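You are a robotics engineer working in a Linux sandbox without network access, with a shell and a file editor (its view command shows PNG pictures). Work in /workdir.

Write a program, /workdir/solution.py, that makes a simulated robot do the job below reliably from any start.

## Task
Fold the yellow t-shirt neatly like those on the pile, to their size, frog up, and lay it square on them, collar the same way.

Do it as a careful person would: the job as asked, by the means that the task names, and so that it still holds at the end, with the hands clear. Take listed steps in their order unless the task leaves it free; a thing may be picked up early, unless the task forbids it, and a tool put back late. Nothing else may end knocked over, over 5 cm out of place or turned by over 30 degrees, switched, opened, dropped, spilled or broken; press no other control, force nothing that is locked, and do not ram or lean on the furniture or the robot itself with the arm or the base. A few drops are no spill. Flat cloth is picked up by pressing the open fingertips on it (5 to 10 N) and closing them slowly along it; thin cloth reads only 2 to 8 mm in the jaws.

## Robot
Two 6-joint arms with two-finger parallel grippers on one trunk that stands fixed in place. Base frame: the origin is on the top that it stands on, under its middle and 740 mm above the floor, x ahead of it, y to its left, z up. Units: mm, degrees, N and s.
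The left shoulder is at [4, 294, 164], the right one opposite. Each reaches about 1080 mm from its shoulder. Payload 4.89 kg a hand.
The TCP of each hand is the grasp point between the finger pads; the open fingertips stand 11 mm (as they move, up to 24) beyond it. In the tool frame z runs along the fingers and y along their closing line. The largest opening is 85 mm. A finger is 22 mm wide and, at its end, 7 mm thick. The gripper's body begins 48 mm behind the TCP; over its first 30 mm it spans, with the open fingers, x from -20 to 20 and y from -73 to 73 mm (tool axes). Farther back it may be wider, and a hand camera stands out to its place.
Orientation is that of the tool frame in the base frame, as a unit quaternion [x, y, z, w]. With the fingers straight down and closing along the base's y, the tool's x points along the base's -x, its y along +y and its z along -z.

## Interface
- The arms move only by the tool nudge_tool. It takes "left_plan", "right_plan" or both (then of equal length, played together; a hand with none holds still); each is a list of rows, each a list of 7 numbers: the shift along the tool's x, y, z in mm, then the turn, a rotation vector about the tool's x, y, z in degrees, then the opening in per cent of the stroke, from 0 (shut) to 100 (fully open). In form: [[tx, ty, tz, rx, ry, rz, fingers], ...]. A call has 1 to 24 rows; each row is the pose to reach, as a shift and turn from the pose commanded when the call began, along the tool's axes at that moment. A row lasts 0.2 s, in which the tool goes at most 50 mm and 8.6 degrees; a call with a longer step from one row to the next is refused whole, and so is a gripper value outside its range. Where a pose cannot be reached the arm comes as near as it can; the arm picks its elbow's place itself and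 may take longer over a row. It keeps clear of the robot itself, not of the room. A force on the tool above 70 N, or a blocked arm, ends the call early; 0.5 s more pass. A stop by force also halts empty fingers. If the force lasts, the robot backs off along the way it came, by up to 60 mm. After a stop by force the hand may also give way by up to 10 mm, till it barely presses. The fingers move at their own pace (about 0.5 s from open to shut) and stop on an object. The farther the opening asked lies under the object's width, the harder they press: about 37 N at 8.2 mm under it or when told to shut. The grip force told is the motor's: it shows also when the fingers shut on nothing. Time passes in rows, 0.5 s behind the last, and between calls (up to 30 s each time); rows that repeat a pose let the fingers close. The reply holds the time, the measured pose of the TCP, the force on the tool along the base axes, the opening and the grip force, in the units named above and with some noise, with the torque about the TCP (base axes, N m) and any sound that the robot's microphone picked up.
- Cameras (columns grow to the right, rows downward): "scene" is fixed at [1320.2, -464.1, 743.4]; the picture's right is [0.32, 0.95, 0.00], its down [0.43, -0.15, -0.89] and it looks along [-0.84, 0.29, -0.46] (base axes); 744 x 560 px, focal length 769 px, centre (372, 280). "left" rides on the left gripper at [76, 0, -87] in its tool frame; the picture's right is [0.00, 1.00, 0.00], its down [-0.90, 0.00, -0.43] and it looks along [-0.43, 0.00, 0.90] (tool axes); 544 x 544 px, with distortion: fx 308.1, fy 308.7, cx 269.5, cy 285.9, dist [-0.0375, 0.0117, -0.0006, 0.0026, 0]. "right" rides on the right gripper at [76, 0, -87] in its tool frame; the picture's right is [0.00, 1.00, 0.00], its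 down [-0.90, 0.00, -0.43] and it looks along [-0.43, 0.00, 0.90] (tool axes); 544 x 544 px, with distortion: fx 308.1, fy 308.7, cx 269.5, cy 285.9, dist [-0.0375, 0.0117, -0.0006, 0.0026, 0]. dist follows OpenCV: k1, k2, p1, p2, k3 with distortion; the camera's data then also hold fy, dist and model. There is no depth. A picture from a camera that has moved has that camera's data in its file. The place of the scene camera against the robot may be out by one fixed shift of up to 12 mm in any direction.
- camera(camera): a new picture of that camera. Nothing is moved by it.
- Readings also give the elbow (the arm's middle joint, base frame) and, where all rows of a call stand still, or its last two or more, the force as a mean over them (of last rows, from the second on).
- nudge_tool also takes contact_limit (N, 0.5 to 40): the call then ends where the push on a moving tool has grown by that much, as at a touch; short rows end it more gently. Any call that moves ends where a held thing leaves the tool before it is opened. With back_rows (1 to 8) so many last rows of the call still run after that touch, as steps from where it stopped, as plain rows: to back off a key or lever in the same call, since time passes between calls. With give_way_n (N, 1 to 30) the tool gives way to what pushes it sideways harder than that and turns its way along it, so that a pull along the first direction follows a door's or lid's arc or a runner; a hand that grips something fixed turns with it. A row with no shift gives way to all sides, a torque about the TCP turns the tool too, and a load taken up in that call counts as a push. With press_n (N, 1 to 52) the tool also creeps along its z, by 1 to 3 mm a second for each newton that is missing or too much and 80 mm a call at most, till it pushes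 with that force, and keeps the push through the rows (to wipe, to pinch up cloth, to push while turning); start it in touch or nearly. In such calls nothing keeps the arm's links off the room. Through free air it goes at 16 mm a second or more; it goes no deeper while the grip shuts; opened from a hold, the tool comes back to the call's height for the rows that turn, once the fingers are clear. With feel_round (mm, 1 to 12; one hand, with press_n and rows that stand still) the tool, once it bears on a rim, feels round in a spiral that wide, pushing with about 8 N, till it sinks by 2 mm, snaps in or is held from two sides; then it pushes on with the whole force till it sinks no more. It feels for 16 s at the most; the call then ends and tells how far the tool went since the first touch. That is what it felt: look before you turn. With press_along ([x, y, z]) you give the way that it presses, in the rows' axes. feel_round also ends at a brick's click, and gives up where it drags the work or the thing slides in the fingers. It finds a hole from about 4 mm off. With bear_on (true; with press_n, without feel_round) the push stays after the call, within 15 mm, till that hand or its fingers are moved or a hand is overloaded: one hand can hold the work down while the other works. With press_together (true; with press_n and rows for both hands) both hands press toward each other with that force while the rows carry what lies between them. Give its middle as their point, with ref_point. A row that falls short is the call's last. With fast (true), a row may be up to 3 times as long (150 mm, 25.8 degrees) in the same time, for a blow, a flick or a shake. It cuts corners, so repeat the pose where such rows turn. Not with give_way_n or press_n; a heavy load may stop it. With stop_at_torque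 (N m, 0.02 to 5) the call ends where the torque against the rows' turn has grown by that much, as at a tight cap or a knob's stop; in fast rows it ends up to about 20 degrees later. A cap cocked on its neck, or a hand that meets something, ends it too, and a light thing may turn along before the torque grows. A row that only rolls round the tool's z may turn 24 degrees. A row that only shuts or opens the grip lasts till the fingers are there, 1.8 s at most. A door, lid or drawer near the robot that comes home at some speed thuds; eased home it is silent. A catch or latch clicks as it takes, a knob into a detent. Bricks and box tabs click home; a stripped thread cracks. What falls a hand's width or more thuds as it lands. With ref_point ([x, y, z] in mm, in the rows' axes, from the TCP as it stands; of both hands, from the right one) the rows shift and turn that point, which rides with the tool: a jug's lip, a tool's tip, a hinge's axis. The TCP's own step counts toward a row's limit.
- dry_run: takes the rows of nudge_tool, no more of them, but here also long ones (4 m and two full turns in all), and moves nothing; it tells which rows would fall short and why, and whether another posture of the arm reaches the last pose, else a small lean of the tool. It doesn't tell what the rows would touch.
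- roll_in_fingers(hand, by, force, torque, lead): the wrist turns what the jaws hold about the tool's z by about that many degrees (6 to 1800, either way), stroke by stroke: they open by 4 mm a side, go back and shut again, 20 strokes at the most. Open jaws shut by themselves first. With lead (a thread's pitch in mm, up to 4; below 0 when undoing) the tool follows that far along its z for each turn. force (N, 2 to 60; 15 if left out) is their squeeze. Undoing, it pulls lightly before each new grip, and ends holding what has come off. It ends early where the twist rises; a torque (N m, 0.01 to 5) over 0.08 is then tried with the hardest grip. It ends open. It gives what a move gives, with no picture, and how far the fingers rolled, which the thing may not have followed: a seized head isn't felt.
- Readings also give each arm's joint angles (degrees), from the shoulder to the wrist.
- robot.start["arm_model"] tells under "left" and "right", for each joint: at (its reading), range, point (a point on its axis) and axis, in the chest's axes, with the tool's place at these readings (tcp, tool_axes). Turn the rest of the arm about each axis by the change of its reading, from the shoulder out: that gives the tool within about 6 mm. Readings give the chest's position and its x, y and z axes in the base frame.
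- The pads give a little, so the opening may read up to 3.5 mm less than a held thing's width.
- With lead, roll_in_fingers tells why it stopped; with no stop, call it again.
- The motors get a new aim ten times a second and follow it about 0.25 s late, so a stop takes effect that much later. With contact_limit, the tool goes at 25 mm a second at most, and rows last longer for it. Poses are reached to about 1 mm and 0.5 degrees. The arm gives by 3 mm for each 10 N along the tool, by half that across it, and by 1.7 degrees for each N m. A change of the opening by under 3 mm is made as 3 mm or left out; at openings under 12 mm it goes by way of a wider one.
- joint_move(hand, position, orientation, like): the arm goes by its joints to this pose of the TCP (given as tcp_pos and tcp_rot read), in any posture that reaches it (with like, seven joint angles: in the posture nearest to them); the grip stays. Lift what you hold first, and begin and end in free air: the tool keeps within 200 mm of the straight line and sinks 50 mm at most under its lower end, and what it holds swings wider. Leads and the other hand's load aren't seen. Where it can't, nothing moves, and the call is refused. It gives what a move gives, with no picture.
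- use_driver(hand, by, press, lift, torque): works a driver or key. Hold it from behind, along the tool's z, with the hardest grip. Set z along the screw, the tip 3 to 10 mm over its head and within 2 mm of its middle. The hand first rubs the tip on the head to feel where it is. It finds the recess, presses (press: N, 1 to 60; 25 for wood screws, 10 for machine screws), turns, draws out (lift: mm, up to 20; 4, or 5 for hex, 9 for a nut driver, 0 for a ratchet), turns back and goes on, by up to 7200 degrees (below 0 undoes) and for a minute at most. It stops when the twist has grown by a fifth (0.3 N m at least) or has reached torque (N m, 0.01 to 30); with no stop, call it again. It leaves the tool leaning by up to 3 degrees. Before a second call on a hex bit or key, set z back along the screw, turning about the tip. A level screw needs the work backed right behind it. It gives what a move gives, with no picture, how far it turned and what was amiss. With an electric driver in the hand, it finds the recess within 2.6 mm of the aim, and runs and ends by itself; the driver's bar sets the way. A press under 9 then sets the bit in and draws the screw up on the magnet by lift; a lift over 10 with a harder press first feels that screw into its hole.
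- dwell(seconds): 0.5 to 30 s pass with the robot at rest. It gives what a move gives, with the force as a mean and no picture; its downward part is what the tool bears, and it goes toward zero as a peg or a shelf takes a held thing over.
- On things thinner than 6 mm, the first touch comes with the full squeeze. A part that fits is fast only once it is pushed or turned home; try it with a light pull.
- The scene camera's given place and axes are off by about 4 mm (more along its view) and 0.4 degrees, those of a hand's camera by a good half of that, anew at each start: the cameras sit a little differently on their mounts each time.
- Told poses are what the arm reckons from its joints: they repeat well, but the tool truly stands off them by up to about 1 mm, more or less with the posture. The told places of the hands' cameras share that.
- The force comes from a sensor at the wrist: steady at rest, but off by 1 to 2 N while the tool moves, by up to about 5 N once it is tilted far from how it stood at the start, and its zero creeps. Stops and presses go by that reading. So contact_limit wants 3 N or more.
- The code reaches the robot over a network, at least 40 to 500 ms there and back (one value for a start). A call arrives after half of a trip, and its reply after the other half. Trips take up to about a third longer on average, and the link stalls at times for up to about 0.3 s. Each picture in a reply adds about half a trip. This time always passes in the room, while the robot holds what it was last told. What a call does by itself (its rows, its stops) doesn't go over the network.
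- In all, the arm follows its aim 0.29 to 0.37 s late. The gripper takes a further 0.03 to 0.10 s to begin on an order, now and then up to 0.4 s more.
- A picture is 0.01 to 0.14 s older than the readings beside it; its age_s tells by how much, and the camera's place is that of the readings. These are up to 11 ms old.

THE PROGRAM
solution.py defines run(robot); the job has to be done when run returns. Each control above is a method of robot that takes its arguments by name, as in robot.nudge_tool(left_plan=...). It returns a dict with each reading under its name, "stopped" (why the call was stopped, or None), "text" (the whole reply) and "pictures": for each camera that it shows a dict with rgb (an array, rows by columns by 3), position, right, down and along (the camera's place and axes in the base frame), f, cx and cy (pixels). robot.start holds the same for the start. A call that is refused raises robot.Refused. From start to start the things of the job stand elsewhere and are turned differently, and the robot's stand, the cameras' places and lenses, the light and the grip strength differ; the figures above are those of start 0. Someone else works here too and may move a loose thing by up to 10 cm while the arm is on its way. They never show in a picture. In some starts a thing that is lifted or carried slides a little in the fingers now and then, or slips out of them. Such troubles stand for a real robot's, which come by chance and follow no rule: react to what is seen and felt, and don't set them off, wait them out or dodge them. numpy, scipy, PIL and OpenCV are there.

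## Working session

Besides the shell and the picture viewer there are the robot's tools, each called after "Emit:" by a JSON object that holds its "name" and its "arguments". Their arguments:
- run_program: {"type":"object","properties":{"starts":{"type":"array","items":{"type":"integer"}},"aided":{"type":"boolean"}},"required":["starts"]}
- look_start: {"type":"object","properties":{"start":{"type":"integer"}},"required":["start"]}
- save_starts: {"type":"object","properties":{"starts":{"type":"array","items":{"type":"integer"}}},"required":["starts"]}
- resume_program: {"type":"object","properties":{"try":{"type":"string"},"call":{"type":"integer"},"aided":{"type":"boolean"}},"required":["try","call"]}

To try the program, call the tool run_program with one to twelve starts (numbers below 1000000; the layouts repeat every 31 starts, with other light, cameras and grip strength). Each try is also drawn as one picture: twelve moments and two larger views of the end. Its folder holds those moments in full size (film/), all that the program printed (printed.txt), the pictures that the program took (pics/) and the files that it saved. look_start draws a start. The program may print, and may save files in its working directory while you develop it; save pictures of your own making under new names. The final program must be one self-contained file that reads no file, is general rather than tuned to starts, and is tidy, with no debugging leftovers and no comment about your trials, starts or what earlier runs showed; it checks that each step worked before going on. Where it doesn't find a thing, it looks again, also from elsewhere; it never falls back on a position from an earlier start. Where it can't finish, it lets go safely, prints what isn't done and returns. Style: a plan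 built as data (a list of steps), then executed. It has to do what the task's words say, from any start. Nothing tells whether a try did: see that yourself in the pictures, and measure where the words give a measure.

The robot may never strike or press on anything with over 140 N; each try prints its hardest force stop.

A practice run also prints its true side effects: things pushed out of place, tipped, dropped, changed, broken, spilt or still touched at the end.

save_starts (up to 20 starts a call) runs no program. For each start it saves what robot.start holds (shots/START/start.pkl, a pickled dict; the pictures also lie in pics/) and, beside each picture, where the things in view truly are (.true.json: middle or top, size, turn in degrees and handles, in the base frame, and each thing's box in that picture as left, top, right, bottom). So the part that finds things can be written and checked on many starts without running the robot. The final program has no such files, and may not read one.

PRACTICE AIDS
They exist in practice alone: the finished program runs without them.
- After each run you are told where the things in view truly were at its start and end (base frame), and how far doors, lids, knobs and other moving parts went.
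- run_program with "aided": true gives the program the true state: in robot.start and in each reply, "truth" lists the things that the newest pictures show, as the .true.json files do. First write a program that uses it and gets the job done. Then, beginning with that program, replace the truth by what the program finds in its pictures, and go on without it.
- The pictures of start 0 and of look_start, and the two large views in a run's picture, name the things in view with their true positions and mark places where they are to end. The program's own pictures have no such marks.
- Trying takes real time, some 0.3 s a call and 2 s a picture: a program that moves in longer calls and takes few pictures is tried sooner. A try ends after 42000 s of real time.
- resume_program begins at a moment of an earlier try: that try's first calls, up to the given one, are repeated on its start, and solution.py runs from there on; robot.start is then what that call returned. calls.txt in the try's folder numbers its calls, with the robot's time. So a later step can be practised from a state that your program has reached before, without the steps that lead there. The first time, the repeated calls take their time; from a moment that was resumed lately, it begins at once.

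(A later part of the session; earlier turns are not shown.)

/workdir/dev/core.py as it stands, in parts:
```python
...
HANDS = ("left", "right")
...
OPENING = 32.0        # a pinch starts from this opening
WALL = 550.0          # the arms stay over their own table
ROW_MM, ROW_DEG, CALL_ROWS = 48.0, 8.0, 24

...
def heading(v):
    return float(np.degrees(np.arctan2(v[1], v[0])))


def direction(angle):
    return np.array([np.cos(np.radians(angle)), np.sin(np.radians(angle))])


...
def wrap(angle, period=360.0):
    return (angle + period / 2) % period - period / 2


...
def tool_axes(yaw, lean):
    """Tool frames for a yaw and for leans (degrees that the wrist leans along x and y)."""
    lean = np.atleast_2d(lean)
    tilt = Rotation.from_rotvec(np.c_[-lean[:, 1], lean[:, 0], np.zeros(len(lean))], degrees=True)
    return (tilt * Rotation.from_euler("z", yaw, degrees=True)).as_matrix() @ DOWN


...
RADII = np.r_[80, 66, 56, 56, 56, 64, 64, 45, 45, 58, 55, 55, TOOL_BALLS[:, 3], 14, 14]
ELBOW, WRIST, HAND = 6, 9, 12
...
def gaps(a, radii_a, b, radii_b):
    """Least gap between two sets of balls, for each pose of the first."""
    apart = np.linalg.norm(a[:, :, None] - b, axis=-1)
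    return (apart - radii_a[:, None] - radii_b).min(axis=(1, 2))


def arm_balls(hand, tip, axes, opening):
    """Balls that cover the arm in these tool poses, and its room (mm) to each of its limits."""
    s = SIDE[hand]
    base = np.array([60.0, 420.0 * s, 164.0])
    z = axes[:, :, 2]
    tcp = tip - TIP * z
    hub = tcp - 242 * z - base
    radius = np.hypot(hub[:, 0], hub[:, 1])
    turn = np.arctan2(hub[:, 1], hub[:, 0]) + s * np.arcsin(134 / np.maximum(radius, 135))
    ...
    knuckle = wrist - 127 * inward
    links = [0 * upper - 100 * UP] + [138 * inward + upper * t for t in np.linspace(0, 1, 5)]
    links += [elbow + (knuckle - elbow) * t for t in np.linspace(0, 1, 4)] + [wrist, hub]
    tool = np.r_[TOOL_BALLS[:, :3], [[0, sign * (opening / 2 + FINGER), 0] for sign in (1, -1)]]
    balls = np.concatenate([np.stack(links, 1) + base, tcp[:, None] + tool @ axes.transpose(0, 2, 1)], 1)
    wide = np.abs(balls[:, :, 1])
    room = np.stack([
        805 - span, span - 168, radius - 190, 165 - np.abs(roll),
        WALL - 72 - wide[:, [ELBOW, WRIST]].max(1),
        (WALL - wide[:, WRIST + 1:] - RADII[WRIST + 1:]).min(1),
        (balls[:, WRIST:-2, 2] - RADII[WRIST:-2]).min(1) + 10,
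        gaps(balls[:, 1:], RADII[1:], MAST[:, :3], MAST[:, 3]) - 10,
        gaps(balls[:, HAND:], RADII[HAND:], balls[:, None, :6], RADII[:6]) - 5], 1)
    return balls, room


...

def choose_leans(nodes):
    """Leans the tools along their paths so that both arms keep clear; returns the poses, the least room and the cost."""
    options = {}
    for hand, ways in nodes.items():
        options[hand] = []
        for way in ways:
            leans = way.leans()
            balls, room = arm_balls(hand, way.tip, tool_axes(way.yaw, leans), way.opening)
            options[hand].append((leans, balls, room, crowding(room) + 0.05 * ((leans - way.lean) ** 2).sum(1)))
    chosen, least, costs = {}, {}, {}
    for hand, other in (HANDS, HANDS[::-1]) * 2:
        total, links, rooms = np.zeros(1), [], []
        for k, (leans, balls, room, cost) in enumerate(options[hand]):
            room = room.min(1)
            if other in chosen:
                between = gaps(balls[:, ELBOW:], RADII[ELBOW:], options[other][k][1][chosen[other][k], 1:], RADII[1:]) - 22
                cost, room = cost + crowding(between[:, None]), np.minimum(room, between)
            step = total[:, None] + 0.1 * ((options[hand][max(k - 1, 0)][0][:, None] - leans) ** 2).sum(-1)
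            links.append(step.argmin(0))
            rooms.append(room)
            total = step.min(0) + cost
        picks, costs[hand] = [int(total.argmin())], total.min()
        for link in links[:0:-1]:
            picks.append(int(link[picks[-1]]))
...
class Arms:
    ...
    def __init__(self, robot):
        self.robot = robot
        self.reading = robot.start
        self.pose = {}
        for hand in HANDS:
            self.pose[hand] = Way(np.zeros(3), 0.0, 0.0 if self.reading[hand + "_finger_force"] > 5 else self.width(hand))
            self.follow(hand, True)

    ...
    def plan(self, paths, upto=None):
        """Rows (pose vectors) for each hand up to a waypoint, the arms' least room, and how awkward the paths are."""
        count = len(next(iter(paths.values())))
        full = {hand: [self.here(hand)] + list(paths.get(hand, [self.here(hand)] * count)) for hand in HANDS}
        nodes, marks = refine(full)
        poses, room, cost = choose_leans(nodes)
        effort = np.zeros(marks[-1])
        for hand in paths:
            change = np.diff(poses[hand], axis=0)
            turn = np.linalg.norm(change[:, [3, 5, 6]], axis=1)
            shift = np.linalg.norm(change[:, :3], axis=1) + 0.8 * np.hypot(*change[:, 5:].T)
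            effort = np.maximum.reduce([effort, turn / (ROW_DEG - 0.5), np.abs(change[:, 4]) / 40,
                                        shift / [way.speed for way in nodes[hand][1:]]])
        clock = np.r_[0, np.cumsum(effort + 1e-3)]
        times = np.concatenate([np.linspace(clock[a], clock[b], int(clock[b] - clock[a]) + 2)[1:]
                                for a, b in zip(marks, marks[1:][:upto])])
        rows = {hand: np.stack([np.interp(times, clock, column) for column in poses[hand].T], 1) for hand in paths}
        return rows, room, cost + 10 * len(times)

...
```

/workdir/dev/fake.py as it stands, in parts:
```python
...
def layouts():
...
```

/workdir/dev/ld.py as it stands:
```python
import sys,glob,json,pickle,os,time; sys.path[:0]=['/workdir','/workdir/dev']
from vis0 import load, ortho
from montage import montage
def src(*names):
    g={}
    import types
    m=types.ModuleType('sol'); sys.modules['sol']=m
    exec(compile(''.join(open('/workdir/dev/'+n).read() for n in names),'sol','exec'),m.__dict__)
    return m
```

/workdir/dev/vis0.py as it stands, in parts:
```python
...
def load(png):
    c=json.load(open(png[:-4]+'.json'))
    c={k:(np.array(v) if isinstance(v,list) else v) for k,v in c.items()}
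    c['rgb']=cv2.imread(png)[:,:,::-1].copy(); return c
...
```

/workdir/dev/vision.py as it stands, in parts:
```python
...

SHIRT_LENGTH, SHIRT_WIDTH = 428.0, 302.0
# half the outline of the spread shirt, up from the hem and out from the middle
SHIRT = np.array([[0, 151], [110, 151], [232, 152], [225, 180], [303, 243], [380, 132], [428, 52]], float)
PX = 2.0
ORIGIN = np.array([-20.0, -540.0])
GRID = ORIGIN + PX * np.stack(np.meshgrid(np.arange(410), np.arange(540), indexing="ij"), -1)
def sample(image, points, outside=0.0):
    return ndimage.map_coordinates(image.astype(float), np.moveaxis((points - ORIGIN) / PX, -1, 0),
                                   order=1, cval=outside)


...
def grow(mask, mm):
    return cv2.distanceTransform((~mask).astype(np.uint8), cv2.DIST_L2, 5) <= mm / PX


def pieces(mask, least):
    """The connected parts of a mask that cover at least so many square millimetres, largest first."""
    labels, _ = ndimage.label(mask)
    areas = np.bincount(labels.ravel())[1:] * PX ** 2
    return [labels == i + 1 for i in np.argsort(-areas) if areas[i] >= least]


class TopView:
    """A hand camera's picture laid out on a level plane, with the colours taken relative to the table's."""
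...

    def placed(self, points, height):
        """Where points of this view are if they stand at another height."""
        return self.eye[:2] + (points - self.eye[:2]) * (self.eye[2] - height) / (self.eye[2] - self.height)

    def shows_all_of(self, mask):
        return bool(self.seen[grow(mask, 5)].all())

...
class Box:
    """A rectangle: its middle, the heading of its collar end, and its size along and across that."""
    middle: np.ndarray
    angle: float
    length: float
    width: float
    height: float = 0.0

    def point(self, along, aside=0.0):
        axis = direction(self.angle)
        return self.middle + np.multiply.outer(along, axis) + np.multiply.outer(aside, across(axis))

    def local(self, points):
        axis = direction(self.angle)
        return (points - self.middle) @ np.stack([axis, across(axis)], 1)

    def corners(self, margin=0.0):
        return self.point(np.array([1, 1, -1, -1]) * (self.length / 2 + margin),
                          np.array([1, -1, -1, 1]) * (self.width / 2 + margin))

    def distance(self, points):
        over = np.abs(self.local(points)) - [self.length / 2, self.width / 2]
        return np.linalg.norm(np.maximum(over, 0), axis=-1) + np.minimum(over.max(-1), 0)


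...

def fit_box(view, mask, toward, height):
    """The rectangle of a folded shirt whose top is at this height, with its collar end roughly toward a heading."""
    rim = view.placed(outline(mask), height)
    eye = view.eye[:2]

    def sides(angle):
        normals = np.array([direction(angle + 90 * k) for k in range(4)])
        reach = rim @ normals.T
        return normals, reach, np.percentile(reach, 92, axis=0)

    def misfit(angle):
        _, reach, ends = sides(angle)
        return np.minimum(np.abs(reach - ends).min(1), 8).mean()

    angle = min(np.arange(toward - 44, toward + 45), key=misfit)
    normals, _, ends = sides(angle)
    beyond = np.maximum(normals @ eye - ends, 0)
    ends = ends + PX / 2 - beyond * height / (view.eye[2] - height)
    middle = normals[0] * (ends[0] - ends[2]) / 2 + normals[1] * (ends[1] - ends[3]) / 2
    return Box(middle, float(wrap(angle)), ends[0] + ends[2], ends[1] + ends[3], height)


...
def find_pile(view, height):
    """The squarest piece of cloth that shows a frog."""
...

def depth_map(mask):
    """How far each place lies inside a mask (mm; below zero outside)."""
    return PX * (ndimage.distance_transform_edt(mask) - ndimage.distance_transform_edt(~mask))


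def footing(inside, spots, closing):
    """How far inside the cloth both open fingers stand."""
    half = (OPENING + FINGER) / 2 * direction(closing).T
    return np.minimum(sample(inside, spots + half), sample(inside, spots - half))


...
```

View /workdir/view/a.png

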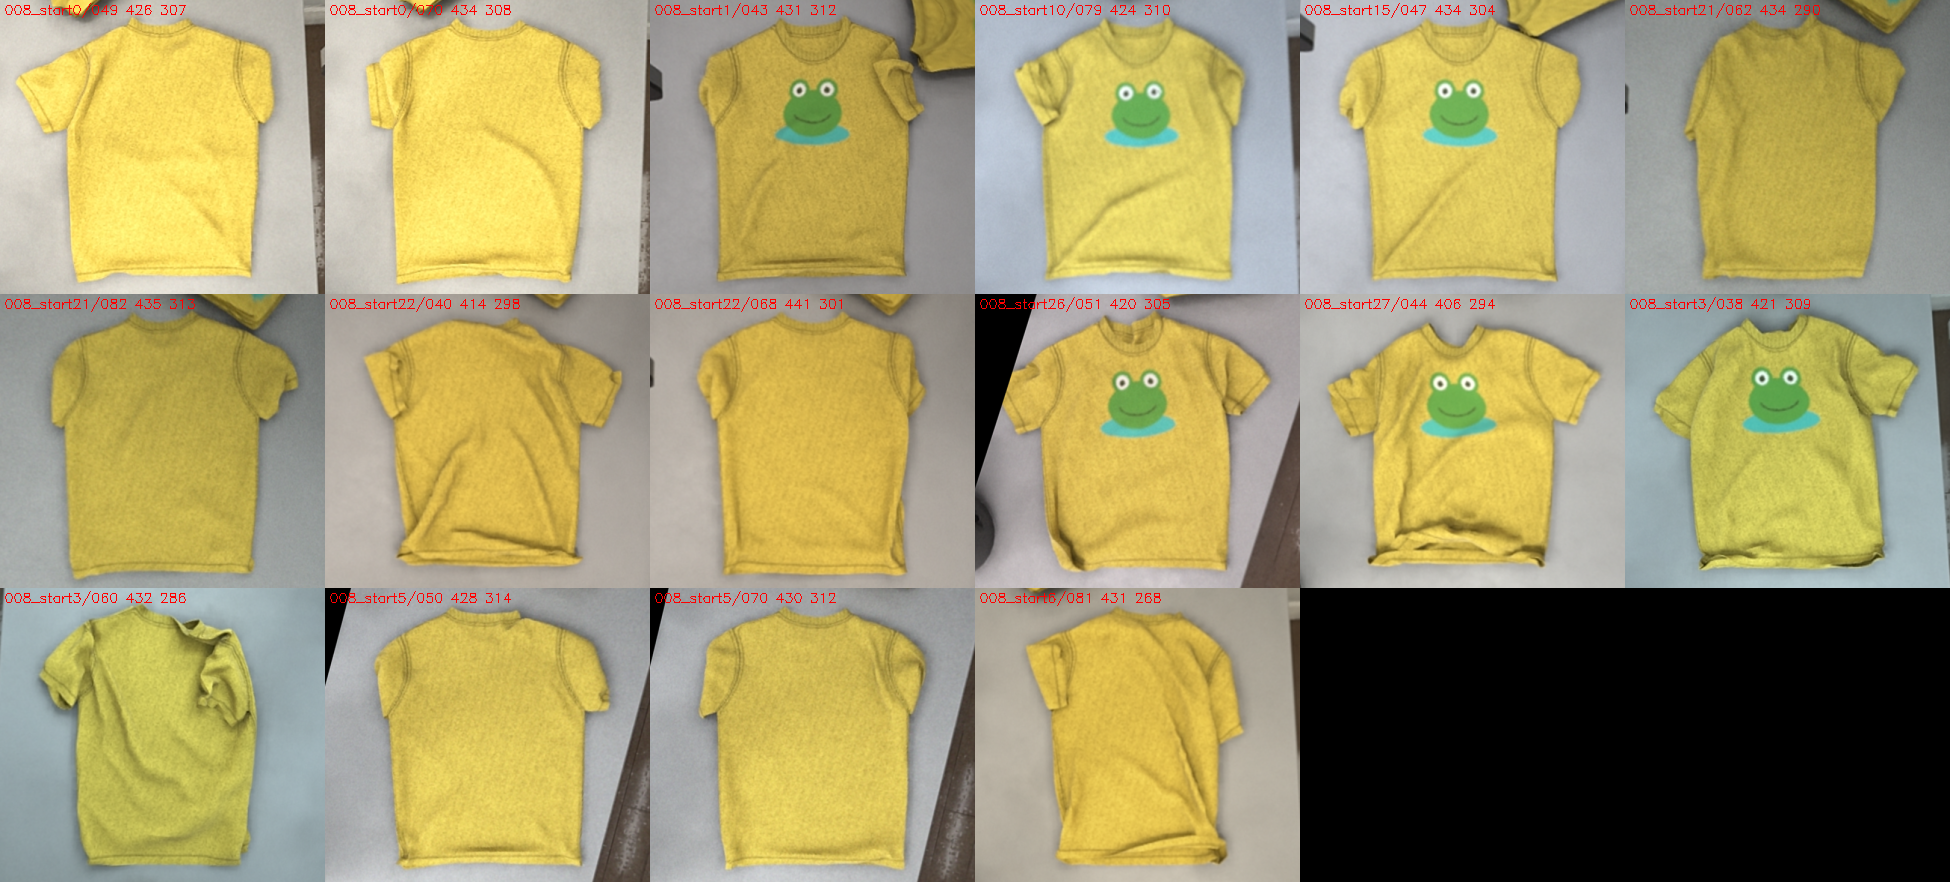

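```bash
cd /workdir && cat > /tmp/pc.py <<'E'
import sys; sys.path.insert(0,'/workdir/dev')
from fake import *
np.set_printoptions(precision=1,suppress=True,linewidth=200)
S=src('core.py','vision.py')
L=layouts()
sizes=set()
for n in range(31):
    T=[t for g in glob.glob(f'/workdir/shots/{n}/pics/*.true.json') for t in json.load(open(g))['things'] if t['name'].startswith('folded')]
    sizes|={tuple(t['size']) for t in T}
print(sizes)
for d in sorted(glob.glob('runs/008_*')+glob.glob('runs/007_*')+glob.glob('runs/009_*')+glob.glob('runs/010_*')):
    n=int(d.split('start')[1]); p=L[n][0]; b=S.Box(np.array(p[:2],float),p[2],229,189)
    k=0
    for g in sorted(glob.glob(d+'/pics/*.png')):
        if 'scene' in g or '/000_' in g: continue
        c=load(g)
        if c['position'][1]*p[1]<0: continue
        v=S.TopView(c,42.)
        ins=b.distance(S.GRID)<10
        fr=S.pieces(v.frog&ins,1500); wa=S.pieces(v.water&ins,100)
        if not fr: print(d,'no frog'); continue
        f=ndimage=S.ndimage.binary_fill_holes(fr[0])
        F=S.GRID[f]; W=S.GRID[v.water&ins]
        r=S.find_pile(S.TopView(c,4.),42.)
        print(d[5:],os.path.basename(g)[:3],'frog',b.local(F.mean(0)),len(F)*4,'water',b.local(W.mean(0)) if len(W) else None,len(W)*4,'ang %.1f'%S.wrap(S.heading(F.mean(0)-W.mean(0))-b.angle), r and ('box',b.local(r[0].middle),round(S.wrap(r[0].angle-b.angle),1),round(r[0].length),round(r[0].width)))
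        k+=1
        if k>=2: break
E
python3 /tmp/pc.py
```

```text
{(189.0, 229.0, 21.0)}
007_start0 002 frog [-46.    0.4] 5756 water [-81.8  -1.4] 1808 ang 2.8 ('box', array([-3.7,  0.2]), -1.0, 212, 176)
007_start0 005 frog [-45.6  -1. ] 5744 water [-81.4  -1.9] 1796 ang 1.4 ('box', array([-2.1, -1.4]), -1.9, 210, 178)
007_start1 003 frog [-34.5   0.6] 4452 water None 0 ang nan None
007_start1 007 frog [-44.8  -0.2] 5876 water [-88.5  -8.8] 2756 ang 11.1 ('box', array([-1.5, -0.6]), -2.3, 206, 181)
007_start10 002 frog [-44.6   3.2] 5948 water [-80.6   1.5] 1848 ang 2.8 ('box', array([0.3, 2.1]), 0.0, 209, 177)
007_start10 005 frog [-45.2   2.1] 5996 water [-81.8   1.3] 1872 ang 1.3 ('box', array([-2.4,  1.1]), -2.0, 209, 179)
007_start15 003 frog [-49.1  -1.4] 5804 water [-85.8  -1.3] 1856 ang -0.2 ('box', array([-3.6, -3.8]), -2.6, 210, 184)
007_start15 005 frog [-49.9  -1.3] 5812 water [-86.   -1.5] 1864 ang 0.3 ('box', array([-5.9, -3. ]), -3.2, 210, 183)
007_start18 002 frog [-49.2   4.2] 6028 water [-85.9   2.6] 1820 ang 2.6 ('box', array([-5.8,  2.8]), 0.3, 208, 176)
007_start18 006 frog [-50.    2.6] 5988 water [-86.8   1.9] 1824 ang 1.1 ('box', array([-8.2,  1.8]), -2.5, 207, 178)
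007_start21 003 frog [-40.6   3.8] 5956 water [-77.8   2.1] 1812 ang 2.6 ('box', array([ 3.5, -1.1]), 0.2, 210, 172)
007_start21 006 frog [-42.1   1.9] 5892 water [-78.1   1.4] 1860 ang 0.8 ('box', array([ 2.2, -0.7]), -2.4, 209, 178)
007_start22 003 frog [-41.9   2.3] 6104 water [-79.3   0.7] 1856 ang 2.4 ('box', array([ 2.3, -1.3]), -0.1, 212, 176)
007_start22 005 frog [-42.2   2.6] 6052 water [-79.6   1.5] 1880 ang 1.7 ('box', array([ 2.1, -0.7]), -2.2, 211, 180)
007_start26 002 frog [-48.    1.1] 5756 water [-83.4   0.8] 1800 ang 0.4 ('box', array([-6.4,  0.4]), -2.7, 211, 181)
007_start26 005 frog [-47.9   0.1] 5764 water [-83.6  -0.2] 1820 ang 0.5 ('box', array([-5.6, -1.1]), -3.2, 210, 184)
007_start27 002 frog [-45.    5.5] 5924 water [-80.7   5.8] 1836 ang -0.5 ('box', array([-0.1,  3.7]), -3.1, 209, 181)
007_start27 006 frog [-44.9   6. ] 5792 water [-80.9   6.1] 1864 ang -0.1 ('box', array([-0.9,  3.1]), -3.6, 209, 182)
007_start3 002 frog [-47.8   2.6] 6172 water [-84.6   0.6] 1828 ang 3.2 ('box', array([-6.5,  1.4]), -1.1, 213, 179)
007_start3 005 frog [-46.7   2.8] 6096 water [-84.    1.1] 1876 ang 2.7 ('box', array([-4.1,  1.1]), -1.9, 211, 181)
007_start5 002 frog [-50.3   1. ] 5924 water [-86.2   0.3] 1824 ang 1.0 ('box', array([-6.8,  0.5]), -1.7, 211, 179)
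007_start5 005 frog [-49.3   1.2] 5972 water [-86.1   0.3] 1852 ang 1.3 ('box', array([-6.7, -0.5]), -2.0, 210, 179)
007_start6 002 frog [-44.2   0.6] 5808 water [-79.8  -1.1] 1804 ang 2.9 ('box', array([-2.4, -0.5]), -0.4, 213, 174)
007_start6 005 frog [-44.   -0.1] 5844 water [-79.8  -1.5] 1848 ang 2.2 ('box', array([-0.4, -0.8]), -2.2, 210, 179)
008_start0 002 frog [-46.1   0.2] 5748 water [-81.9  -1.2] 1808 ang 2.3 ('box', array([-3.7, -0.4]), -0.5, 212, 176)
008_start0 005 frog [-45.6  -1.3] 5772 water [-81.3  -2.2] 1800 ang 1.5 ('box', array([-2.1, -1.5]), -1.9, 210, 178)
008_start1 003 frog [-36.6   0.2] 4848 water [-63.7 -39.9] 12 ang 56.0 None
008_start1 007 frog [-44.8  -0.1] 5884 water [-88.5  -8.8] 2744 ang 11.2 ('box', array([-1.8, -0.5]), -2.4, 205, 181)
008_start10 002 frog [-44.4   2.6] 5996 water [-80.4   0.8] 1856 ang 2.9 ('box', array([0.6, 1.7]), -0.8, 209, 177)
008_start10 005 frog [-45.    2.2] 5968 water [-81.7   1.7] 1856 ang 0.8 ('box', array([-2.4,  1.5]), -2.6, 209, 179)
008_start15 003 frog [-49.3  -1.4] 5832 water [-85.9  -1.3] 1860 ang -0.2 ('box', array([-3.8, -3.8]), -2.7, 210, 184)
008_start15 005 frog [-49.9  -1.3] 5808 water [-86.   -1.2] 1856 ang -0.2 ('box', array([-6. , -3.2]), -2.6, 210, 183)
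008_start18 002 frog [-50.1   3.8] 6004 water [-85.9   2.6] 1820 ang 1.8 ('box', array([-5.9,  3.4]), -0.5, 208, 176)
008_start18 006 frog [-50.1   2.8] 6008 water [-86.9   1.9] 1816 ang 1.4 ('box', array([-8.2,  2. ]), -2.3, 208, 177)
008_start21 003 frog [-41.    3.2] 6008 water [-77.9   2.2] 1808 ang 1.6 ('box', array([ 3.4, -1.2]), 0.2, 210, 172)
008_start21 005 frog [-41.4   2.3] 5992 water [-78.1   1.4] 1860 ang 1.3 ('box', array([ 2.2, -0.7]), -2.4, 209, 178)
008_start22 003 frog [-42.3   2.1] 6112 water [-79.3   0.9] 1872 ang 1.9 ('box', array([ 2.3, -1.2]), 0.1, 212, 176)
008_start22 005 frog [-42.    2.5] 6072 water [-79.4   1.4] 1864 ang 1.6 ('box', array([ 2.1, -1.3]), -1.8, 211, 180)
008_start26 002 frog [-48.1   1. ] 5756 water [-83.6   0.3] 1800 ang 1.0 ('box', array([-6.6,  0.5]), -2.9, 211, 182)
008_start26 005 frog [-48.2   0.3] 5788 water [-83.7  -0.1] 1816 ang 0.7 ('box', array([-5.7, -1.1]), -3.6, 210, 184)
008_start27 002 frog [-45.    5.6] 5916 water [-80.7   5.8] 1832 ang -0.3 ('box', array([-0.1,  3.8]), -3.2, 209, 181)
008_start27 006 frog [-44.9   6. ] 5780 water [-80.9   5.8] 1856 ang 0.3 ('box', array([-0.9,  3.2]), -3.8, 209, 183)
008_start3 002 frog [-47.6   2.6] 6168 water [-84.4   0.6] 1820 ang 3.1 ('box', array([-6.3,  1.3]), -0.9, 213, 179)
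008_start3 005 frog [-47.2   2.7] 6092 water [-84.5   0.9] 1840 ang 2.7 ('box', array([-4.7,  1. ]), -2.0, 211, 181)
008_start5 002 frog [-50.3   1. ] 5916 water [-86.2   0.2] 1824 ang 1.3 ('box', array([-7. ,  0.3]), -1.5, 211, 179)
008_start5 005 frog [-49.2   1.2] 5984 water [-86.    0.4] 1844 ang 1.1 ('box', array([-6.6, -0.3]), -2.4, 210, 180)
008_start6 002 frog [-44.1   0.6] 5836 water [-79.8  -0.9] 1792 ang 2.3 ('box', array([-2.3, -1.1]), 0.5, 214, 174)
008_start6 005 frog [-44.    0.1] 5840 water [-80.   -1.2] 1832 ang 2.1 ('box', array([-0.4, -0.7]), -1.7, 210, 179)
009_start3 031 frog [-48.    2.8] 6160 water [-84.5   0.8] 1808 ang 3.0 None
009_start3 034 frog [-46.9   2.6] 6184 water [-83.7   1.2] 1840 ang 2.1 None
010_start27 032 frog [-44.6   6. ] 5852 water [-80.6   5.7] 1820 ang 0.5 ('box', array([0., 3.]), -2.0, 209, 181)
010_start27 035 frog [-45.4   5.7] 5720 water [-81.    5.5] 1828 ang 0.4 ('box', array([-1.2,  2.7]), -3.7, 209, 182)/tmp/pc.py:25: RuntimeWarning: Mean of empty slice.
  print(d[5:],os.path.basename(g)[:3],'frog',b.local(F.mean(0)),len(F)*4,'water',b.local(W.mean(0)) if len(W) else None,len(W)*4,'ang %.1f'%S.wrap(S.heading(F.mean(0)-W.mean(0))-b.angle), r and ('box',b.local(r[0].middle),round(S.wrap(r[0].angle-b.angle),1),round(r[0].length),round(r[0].width)))
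numpy/_core/_methods.py:136: RuntimeWarning: invalid value encountered in divide
  ret = um.true_divide(
```

```bash
cd /workdir && cp -r dev /tmp/dev_backup_012 && python3 - <<'E'
import re
p='dev/core.py'; s=open(p).read()
s=s.replace('''WALL = 550.0          # the arms stay over their own table
''','''WALL = 550.0          # the hands stay over their own table, and so do the elbows where a wall stands
''')
s=s.replace('''def arm_balls(hand, tip, axes, opening):''','''def arm_balls(hand, tip, axes, opening, elbow_room):''')
s=s.replace('''        WALL - 72 - wide[:, [ELBOW, WRIST]].max(1),
''','''        elbow_room - 72 - wide[:, [ELBOW, WRIST]].max(1),
''')
s=s.replace('''def choose_leans(nodes):''','''def choose_leans(nodes, elbow_room):''')
s=s.replace('''tool_axes(way.yaw, leans), way.opening)''','''tool_axes(way.yaw, leans), way.opening, elbow_room[hand])''')
s=s.replace('''between = gaps(balls[:, ELBOW:], RADII[ELBOW:], options''','''between = gaps(balls[:, 1:], RADII[1:], options''')
s=s.replace('''        self.pose = {}
''','''        self.elbow_room = dict.fromkeys(HANDS, WALL)
        self.pose = {}
''')
s=s.replace("poses, room, cost = choose_leans(nodes)","poses, room, cost = choose_leans(nodes, self.elbow_room)")
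open(p,'w').write(s)

p='dev/vision.py'; s=open(p).read()
a=s.index('def fit_box'); b=s.index('def depth_map')
s=s[:a]+s[b:]
s=s.replace('''def footing(''','''def find_prints(view):
    """For each whole frog on its water, the folded shirt that it would belong to, and how much of its rim shows there."""
    found = []
    for frog in pieces(ndimage.binary_fill_holes(view.frog), 4500):
        waters = [water for water in pieces(view.water & grow(frog, 26), 600) if (water & grow(frog, 6)).any()]
        if waters and view.shows_all_of(frog | waters[0]):
            middle = GRID[frog].mean(0)
            angle = heading(middle - GRID[waters[0]].mean(0))
            box = Box(middle + FROG_BELOW_MIDDLE * direction(angle), angle, FOLDED_LENGTH, FOLDED_WIDTH)
            corners = box.corners()
            rim = corners + np.linspace(0, 1, 12)[:, None, None] * (np.roll(corners, 1, 0) - corners)
            found.append((box, (np.abs(sample(depth_map(view.cloth), rim)) < 12).mean()))
    return found


def find_pile(picture):
    prints = [entry for entry in find_prints(TopView(picture, PILE_HEIGHT)) if entry[1] > 0.5]
    return max(prints, key=lambda entry: entry[1])[0] if prints else None


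def footing(''')
s=s.replace('''SHIRT_LENGTH, SHIRT_WIDTH = 428.0, 302.0
''','''SHIRT_LENGTH, SHIRT_WIDTH = 428.0, 302.0
FOLDED_LENGTH, FOLDED_WIDTH, FROG_BELOW_MIDDLE = 214.0, 182.0, 46.0
PILE_HEIGHT = 42.0
''')
s=s.replace('''    width: float
    height: float = 0.0
''','''    width: float
''')
a=s.index('    def placed('); b=s.index('    def shows_all_of')
s=s[:a]+s[b:]
open(p,'w').write(s)
E
cat > /tmp/pc.py <<'E'
import sys; sys.path.insert(0,'/workdir/dev')
from fake import *
np.set_printoptions(precision=1,suppress=True,linewidth=200)
S=src('core.py','vision.py')
L=layouts(); allf=[];alln=[]
for d in sorted(glob.glob('runs/008_*')+glob.glob('runs/009_*')+glob.glob('runs/01[012]_*')):
    n=int(d.split('start')[1]); p=L[n][0]; b=S.Box(np.array(p[:2],float),p[2],229,189)
    print(d)
    for g in sorted(glob.glob(d+'/pics/*.png')):
        if 'scene' in g or '/000_' in g: continue
        c=load(g); far=c['position'][1]*p[1]>0
        r=S.find_prints(S.TopView(c,42.))
        print('  ',os.path.basename(g)[:3],'F' if far else 'n',' '.join('%s %.1f s%.2f'%(b.local(x.middle),S.wrap(x.angle-b.angle),s) for x,s in r),end=';')
    print()
E
python3 /tmp/pc.py
```

```text
runs/008_start0
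   002 F [-0.2  2.1] 2.3 s0.81;   003 n ;   005 F [ 0.3 -0.1] 1.5 s0.79;   006 n ;   015 F [-8.9  0.6] 2.4 s0.79;   016 n ;   026 F [0.5 0.7] 2.0 s0.81;   027 n ;   038 F [0.7 0.5] 1.8 s0.79;   039 n ;   048 F [0.5 1. ] 2.2 s0.85;   049 n ;   059 F [0.6 0.5] 1.9 s0.83;   060 n ;   069 F [0.7 0.3] 1.6 s0.85;   070 n ;   078 F [0.5 0.4] 2.0 s0.83;   079 n ;   086 F [0.6 0.8] 2.1 s0.81;   087 n ;   093 F [0.7 0.8] 2.1 s0.79;   094 n ;   100 F [0.7 0.6] 2.0 s0.79;   101 n ;   109 F [52.2 12.5] -5.5 s0.21;   110 n ;
runs/008_start1
   002 n ;   003 F ;   006 n ;   007 F [0.4 8.4] 10.7 s0.56;   009 F [-7.7  2. ] 2.1 s0.75;   010 n ;   019 F [-8.4  2.3] 2.0 s0.75;   020 n ;   031 F [-8.   1.9] 2.0 s0.75;   032 n ;   042 F [-8.3  2.3] 2.3 s0.79;   043 n [265.7 104.3] -91.9 s0.10;   054 F ;   055 n ;   063 F [-8.3  1.8] 1.6 s0.75;   064 n ;   074 F [-10.2   2.1] 2.3 s0.75;   075 n ;   084 F [-10.2   1.9] 2.3 s0.75;   085 n ;
runs/008_start10
   002 F [-7.5  4.6] 2.9 s0.77;   003 n ;   005 F [1.  2.9] 0.8 s0.79;   006 n ;   015 F [0.8 3.1] 1.8 s0.79;   016 n ;   026 F [-8.3  3.8] 2.4 s0.79;   027 n ;   038 F [0.9 3. ] 1.7 s0.79;   039 n [ 79.3 394.6] 78.2 s0.25;   047 F [0.7 2.9] 1.8 s0.79;   048 n ;   058 F [-8.5  3.7] 2.0 s0.79;   059 n ;   069 F [0.3 2.5] 0.8 s0.83;   070 n ;   078 F [0.4 3.5] 2.1 s0.85 [104.7 207.7] -106.6 s0.10;   079 n [107.8 244.3] -111.4 s0.17;
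runs/008_start15
   002 n ;   003 F [-3.3 -1.6] -0.2 s0.85;   005 F [-3.9 -1.4] -0.2 s0.85;   006 n ;   015 F [-3.9 -1.2] 0.0 s0.83;   016 n ;   026 F [-4.1 -1.4] -0.2 s0.83;   027 n ;   036 F [-3.8 -0.9] 0.3 s0.90;   037 n ;   046 F [-4.4 -0.8] 0.7 s0.79 [206.1  94.2] -110.1 s0.17;   047 n [230.7 115.1] -107.7 s0.15;   056 F [-4.  -1.2] -0.1 s0.83;   057 n ;   067 F [-3.9 -1.3] -0.1 s0.83;   068 n ;   070 F [-3.8 -1. ] 0.3 s0.83;   071 n ;   080 F [-4.  -1.5] -0.1 s0.83;   081 n ;
runs/008_start18
   002 F [-13.    5.7] 2.4 s0.73;   003 n ;   006 F [-13.4   4.7] 2.2 s0.75;   007 n ;
runs/008_start21
   002 n ;   003 F [5.  4.4] 1.6 s0.79;   005 F [4.6 3.3] 1.3 s0.79;   006 n ;   015 F [3.9 2.3] 0.7 s0.79;   016 n ;   028 F [4.7 3.3] 1.0 s0.79;   029 n ;   037 F [4.  2.4] 0.7 s0.79;   038 n ;   049 F [4.4 3.2] 0.9 s0.79;   050 n ;   061 F [4.5 3.3] 1.2 s0.79;   062 n ;   070 F [4.6 3.1] 0.8 s0.79;   071 n ;   081 F [4.1 2.8] 1.0 s0.81;   082 n ;
runs/008_start22
   002 n ;   003 F [3.7 3.7] 1.9 s0.81;   005 F [4.  3.8] 1.6 s0.85;   006 n ;   015 F [3.2 1.4] -0.1 s0.83;   016 n ;   026 F [2.5 3.3] 0.4 s0.85;   027 n ;   029 F [3.1 2.8] 1.1 s0.83;   030 n ;   039 F [3.  1.9] 0.5 s0.83;   040 n ;   049 F [3.1 1.4] 0.2 s0.83;   050 n ;   052 F [3.7 3.7] 1.4 s0.85;   053 n ;   056 F [3.8 3.8] 1.8 s0.83;   057 n ;   067 F [2.6 1.4] 1.0 s0.88;   068 n ;   076 F [2.9 3. ] 1.1 s0.83;   077 n ;   079 F [3. 3.] 0.9 s0.83;   080 n ;   082 F [3.7 4. ] 1.8 s0.88;   083 n ;   090 F [3.1 2.3] 0.5 s0.83;   091 n ;   093 F [3.1 3.2] 1.1 s0.83;   094 n [-12.7   3.1] 5.4 s0.50;   101 F [3.6 1.8] 0.1 s0.88;   102 n ;   108 F [3.9 3.6] 1.6 s0.88;   109 n ;   115 n ;   116 F [2.9 2.8] 1.1 s0.83;
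runs/008_start26
   002 F [-2.1  1.8] 1.0 s0.88;   003 n ;   005 F [-2.2  0.9] 0.7 s0.88;   006 n [-4.3  8.8] 5.3 s0.85;   015 F [-1.5  0.5] 0.3 s0.81;   016 n [-4.3  7.7] 4.7 s0.81;   027 F [-1.7  0.3] 0.0 s0.81;   028 n [-13.9   7.7] 5.3 s0.73;   038 F [-1.9  0.5] 0.5 s0.81;   039 n [-13.9   8.1] 5.7 s0.73;   050 F [-2.   0.6] 0.4 s0.85;   051 n [140.1 210.8] -91.8 s0.12 [-4.3  8.3] 4.9 s0.85;   054 F [-1.7  0.8] 0.4 s0.85;   055 n [142.8 210.5] -91.5 s0.12 [-4.   8.7] 5.4 s0.83;   064 F [-2. -0.] -0.1 s0.81;   065 n [-14.   8.] 5.5 s0.73;   067 F [-2.1 -0.3] -0.6 s0.81;   068 n [-13.1   6.6] 4.1 s0.75;   078 F [-1.8  0.4] 0.0 s0.81;   079 n [-14.    8.9] 6.2 s0.73;   087 F [-2.1  0.4] 0.5 s0.81;   088 n [-14.1   8.1] 5.5 s0.73;   090 F [-1.7  0.6] 0.4 s0.81;   091 n ;
runs/008_start27
   002 F [-8.2  6.1] 0.3 s0.79;   003 n ;   006 F [1.1 6.2] 0.3 s0.81;   007 n [-0.9  5.1] 4.6 s0.85;   016 F [0.9 5.5] -0.2 s0.81;   017 n [-10.1   4.7] 4.9 s0.81;   027 F [1.  5.8] 0.2 s0.88;   028 n [-10.    5.1] 5.2 s0.81;   031 F [0.8 6. ] 0.2 s0.92;   032 n [-2.1  5.1] 4.1 s0.85;   042 F [0.5 5.4] -0.4 s0.85 [ -9.4 241.3] -64.1 s0.17;   044 n [-10.    4.9] 5.3 s0.81 [-19.8 256. ] -72.6 s0.04;   051 F [1.  5.8] 0.3 s0.83 [ -9.9 235.6] -64.9 s0.17;   053 n [-10.    4.3] 4.4 s0.79 [-23.2 256. ] -74.1 s0.06;   062 F [1.  6.1] 0.3 s0.83;   063 n [-9.9  5.2] 5.5 s0.81;   073 F [0.5 5.4] -0.3 s0.85;   074 n [-9.9  5. ] 5.3 s0.81;   079 F [1.  5.8] -0.0 s0.83;   080 n [-10.3   4.1] 4.6 s0.81;
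runs/008_start3
   002 F [-10.7   4.9] 3.3 s0.83;   003 n ;   005 F [-10.7   4.4] 2.7 s0.79;   006 n ;   015 F [-10.1   4.1] 2.3 s0.81;   016 n ;   026 F [-10.4   4.5] 2.9 s0.88;   027 n ;   037 F [-10.5   4.5] 2.6 s0.81 [-111.2  193.2] -68.0 s0.12;   038 n [-122.   220.3] -66.6 s0.04;   047 F [-10.6   4.4] 2.8 s0.81;   048 n ;   059 F [-10.5   4.1] 2.6 s0.81;   060 n ;   068 F [-10.6   4.8] 3.4 s0.79;   069 n ;   076 F [-10.3   4.3] 2.7 s0.81;   077 n ;   084 F [-0.9  4.5] 2.5 s0.83;   085 n ;   091 F [-0.8  5.1] 2.9 s0.83;   092 n ;   097 F [-10.4   4.6] 2.9 s0.81;   098 n ;   103 F [-10.3   4.1] 2.3 s0.81;   104 n ;   113 F ;   114 n ;
runs/008_start5
   002 F [-4.3  2. ] 1.3 s0.81;   003 n ;   005 F [-3.3  2.1] 1.1 s0.83;   006 n ;   015 F [-3.7  2.6] 1.5 s0.85;   016 n ;   027 F [-3.9  2.3] 1.4 s0.85;   028 n [-4.9 15.6] 8.0 s0.50;   038 F [-4.3  1.9] 1.1 s0.81;   039 n ;   049 F [-3.6  2.9] 1.6 s0.83;   050 n ;   059 F [-4.2  1.1] 0.5 s0.79;   060 n ;   069 F [-3.7  2. ] 1.1 s0.85;   070 n ;   078 F [-4.2  1.8] 1.3 s0.81;   079 n ;   085 F [-3.6  2.1] 1.3 s0.83;   087 n ;   093 F [-4.1  2.1] 1.4 s0.81;   094 n ;   101 F [-3.4  2.8] 2.0 s0.83;   102 n ;   110 F ;   111 n ;
runs/008_start6
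   002 F [-7.4  2.2] 2.5 s0.83;   003 n ;   005 F [2.  1.8] 2.1 s0.81;   006 n ;   015 F [2.1 0.9] 1.5 s0.81;   016 n ;   026 F [2.4 1.3] 1.8 s0.81;   027 n ;   037 F [2.4 0.7] 1.4 s0.81;   038 n ;   047 F [2.2 1.5] 2.1 s0.81;   048 n ;   058 F [2.2 0.6] 1.4 s0.81;   059 n ;   069 F [2.5 1.1] 1.5 s0.81;   070 n ;   080 F [2.1 1.8] 2.4 s0.81;   081 n ;
runs/009_start3
   028 n ;   031 F [-11.   5.] 3.3 s0.90;   032 n ;   034 F [-9.9  4.2] 2.3 s0.83;   035 n ;   038 F [-11.6   4.9] 2.8 s0.88;   039 n ;
runs/010_start27
   029 n [-9.9  4.1] 4.5 s0.79;   032 F [-7.9  5.9] 0.1 s0.88;   033 n ;   035 F [0.6 6. ] 0.4 s0.92;   036 n [-10.1   4.4] 4.5 s0.81;   045 F [0.8 6. ] 0.3 s0.92;   046 n [-9.8  4.3] 4.4 s0.83;   054 F [0.7 5.9] 0.3 s0.85;   055 n [-10.    3.9] 4.1 s0.83;   064 F [0.8 5.6] -0.2 s0.83;   065 n [-10.    4.1] 4.4 s0.83;   073 F [0.7 6. ] 0.2 s0.85;   074 n [-1.5  5.6] 5.0 s0.83;   085 F [29.9 40.7] 3.4 s0.21;   086 n [30.5 22.1] 5.3 s0.10;
runs/011_start27
   051 F [0.8 5.8] 0.0 s0.90;   052 n [-9.8  4.1] 4.2 s0.83;   059 F [0.8 6.2] 0.5 s0.85;   060 n [-1.1  6.2] 5.3 s0.79;   068 F [0.8 5.9] 0.2 s0.85;   069 n [-9.8  4. ] 4.2 s0.83;   078 F [0.7 5.8] 0.1 s0.85;   079 n [-9.6  4.5] 4.8 s0.83;   090 F [-13.3  12.4] -6.7 s0.81;   091 n [-9.5 -8. ] -2.1 s0.75;
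runs/012_start27
   085 F [1.  5.9] 0.2 s0.81;   086 n [-10.1   4.3] 4.5 s0.81;   096 F [-4.5 15.8] -5.0 s0.58;   097 n ;   103 F [-4.9 15.9] -4.8 s0.52;   104 n ;   110 F [-3.  13.4] -7.3 s0.69;   111 n ;
```

```bash
cd /workdir && python3 - <<'E'
p='dev/vision.py'; s=open(p).read()
s=s.replace("pieces(ndimage.binary_fill_holes(view.frog), 4500)","pieces(ndimage.binary_opening(view.frog, iterations=2), 3500)")
open(p,'w').write(s)
E
cat > /tmp/pc.py <<'E'
import sys; sys.path.insert(0,'/workdir/dev')
from fake import *
np.set_printoptions(precision=1,suppress=True,linewidth=200)
S=src('core.py','vision.py')
L=layouts(); M=[]
for d in sorted(glob.glob('runs/008_*')+glob.glob('runs/009_*')+glob.glob('runs/01[012]_*')):
    n=int(d.split('start')[1]); p=L[n][0]; b=S.Box(np.array(p[:2],float),p[2],229,189); R=[]; miss=[]
    for g in sorted(glob.glob(d+'/pics/*.png')):
        if 'scene' in g or '/000_' in g: continue
        c=load(g)
        if c['position'][1]*p[1]<0: continue
        x=S.find_pile(c)
        if x is None: miss.append(os.path.basename(g)[:3])
        else: R.append([*b.local(x.middle),S.wrap(x.angle-b.angle)])
    R=np.array(R); M.append(np.median(R,0)); print(d,np.median(R,0),R.min(0),R.max(0),miss)
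print(np.mean(M[:12],0),np.std(M[:12],0))
E
python3 /tmp/pc.py
```

```text
runs/008_start0 [0.6 0.7 2. ] [-0.2  0.   1.4] [0.8 2.  2.3] ['109']
runs/008_start1 [0.9 2.3 2.1] [-1.   1.8  1.5] [ 1.3  8.9 10.5] ['003', '054']
runs/008_start10 [0.5 3.4 1.8] [0.2 2.7 0.7] [1.7 4.4 2.5] []
runs/008_start15 [-3.9 -1.5 -0.2] [-4.5 -1.9 -0.4] [-3.3 -0.7  0.7] []
runs/008_start18 [-4.6  4.9  1.9] [-5.1  3.9  1.4] [-4.1  6.   2.3] []
runs/008_start21 [3.9 2.8 1. ] [3.6 2.4 0.5] [4.5 4.6 1.7] []
runs/008_start22 [2.9 2.5 0.6] [ 1.5  1.2 -0.3] [3.3 3.8 2. ] []
runs/008_start26 [-2.   0.3  0.2] [-2.1 -0.2 -0.4] [-1.6  2.3  1.4] []
runs/008_start27 [1.  6.  0.3] [ 0.4  5.7 -0.1] [1.2 6.7 0.6] []
runs/008_start3 [-2.   4.2  2.2] [-2.6  3.8  1.9] [-1.7  4.9  3. ] ['113']
runs/008_start5 [-4.1  2.   1.2] [-4.4  1.1  0.4] [-3.9  3.1  2.1] ['110']
runs/008_start6 [2.2 1.5 2. ] [1.9 0.9 1.5] [2.5 2.9 2.6] []
runs/009_start3 [-2.8  4.8  2.6] [-3.6  4.3  2.1] [-1.6  5.1  2.8] []
runs/010_start27 [0.7 6.1 0.4] [ 0.6  5.6 -0.2] [1.4 6.7 0.7] ['085']
runs/011_start27 [0.7 6.  0.2] [0.6 6.  0.2] [0.8 6.4 0.6] ['090']
runs/012_start27 [-4.  11.1 -2.8] [-8.9  6.  -5.8] [ 1.  16.2  0.3] ['096', '103']
[-0.4  2.4  1.3] [2.7 2.  0.8]
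```

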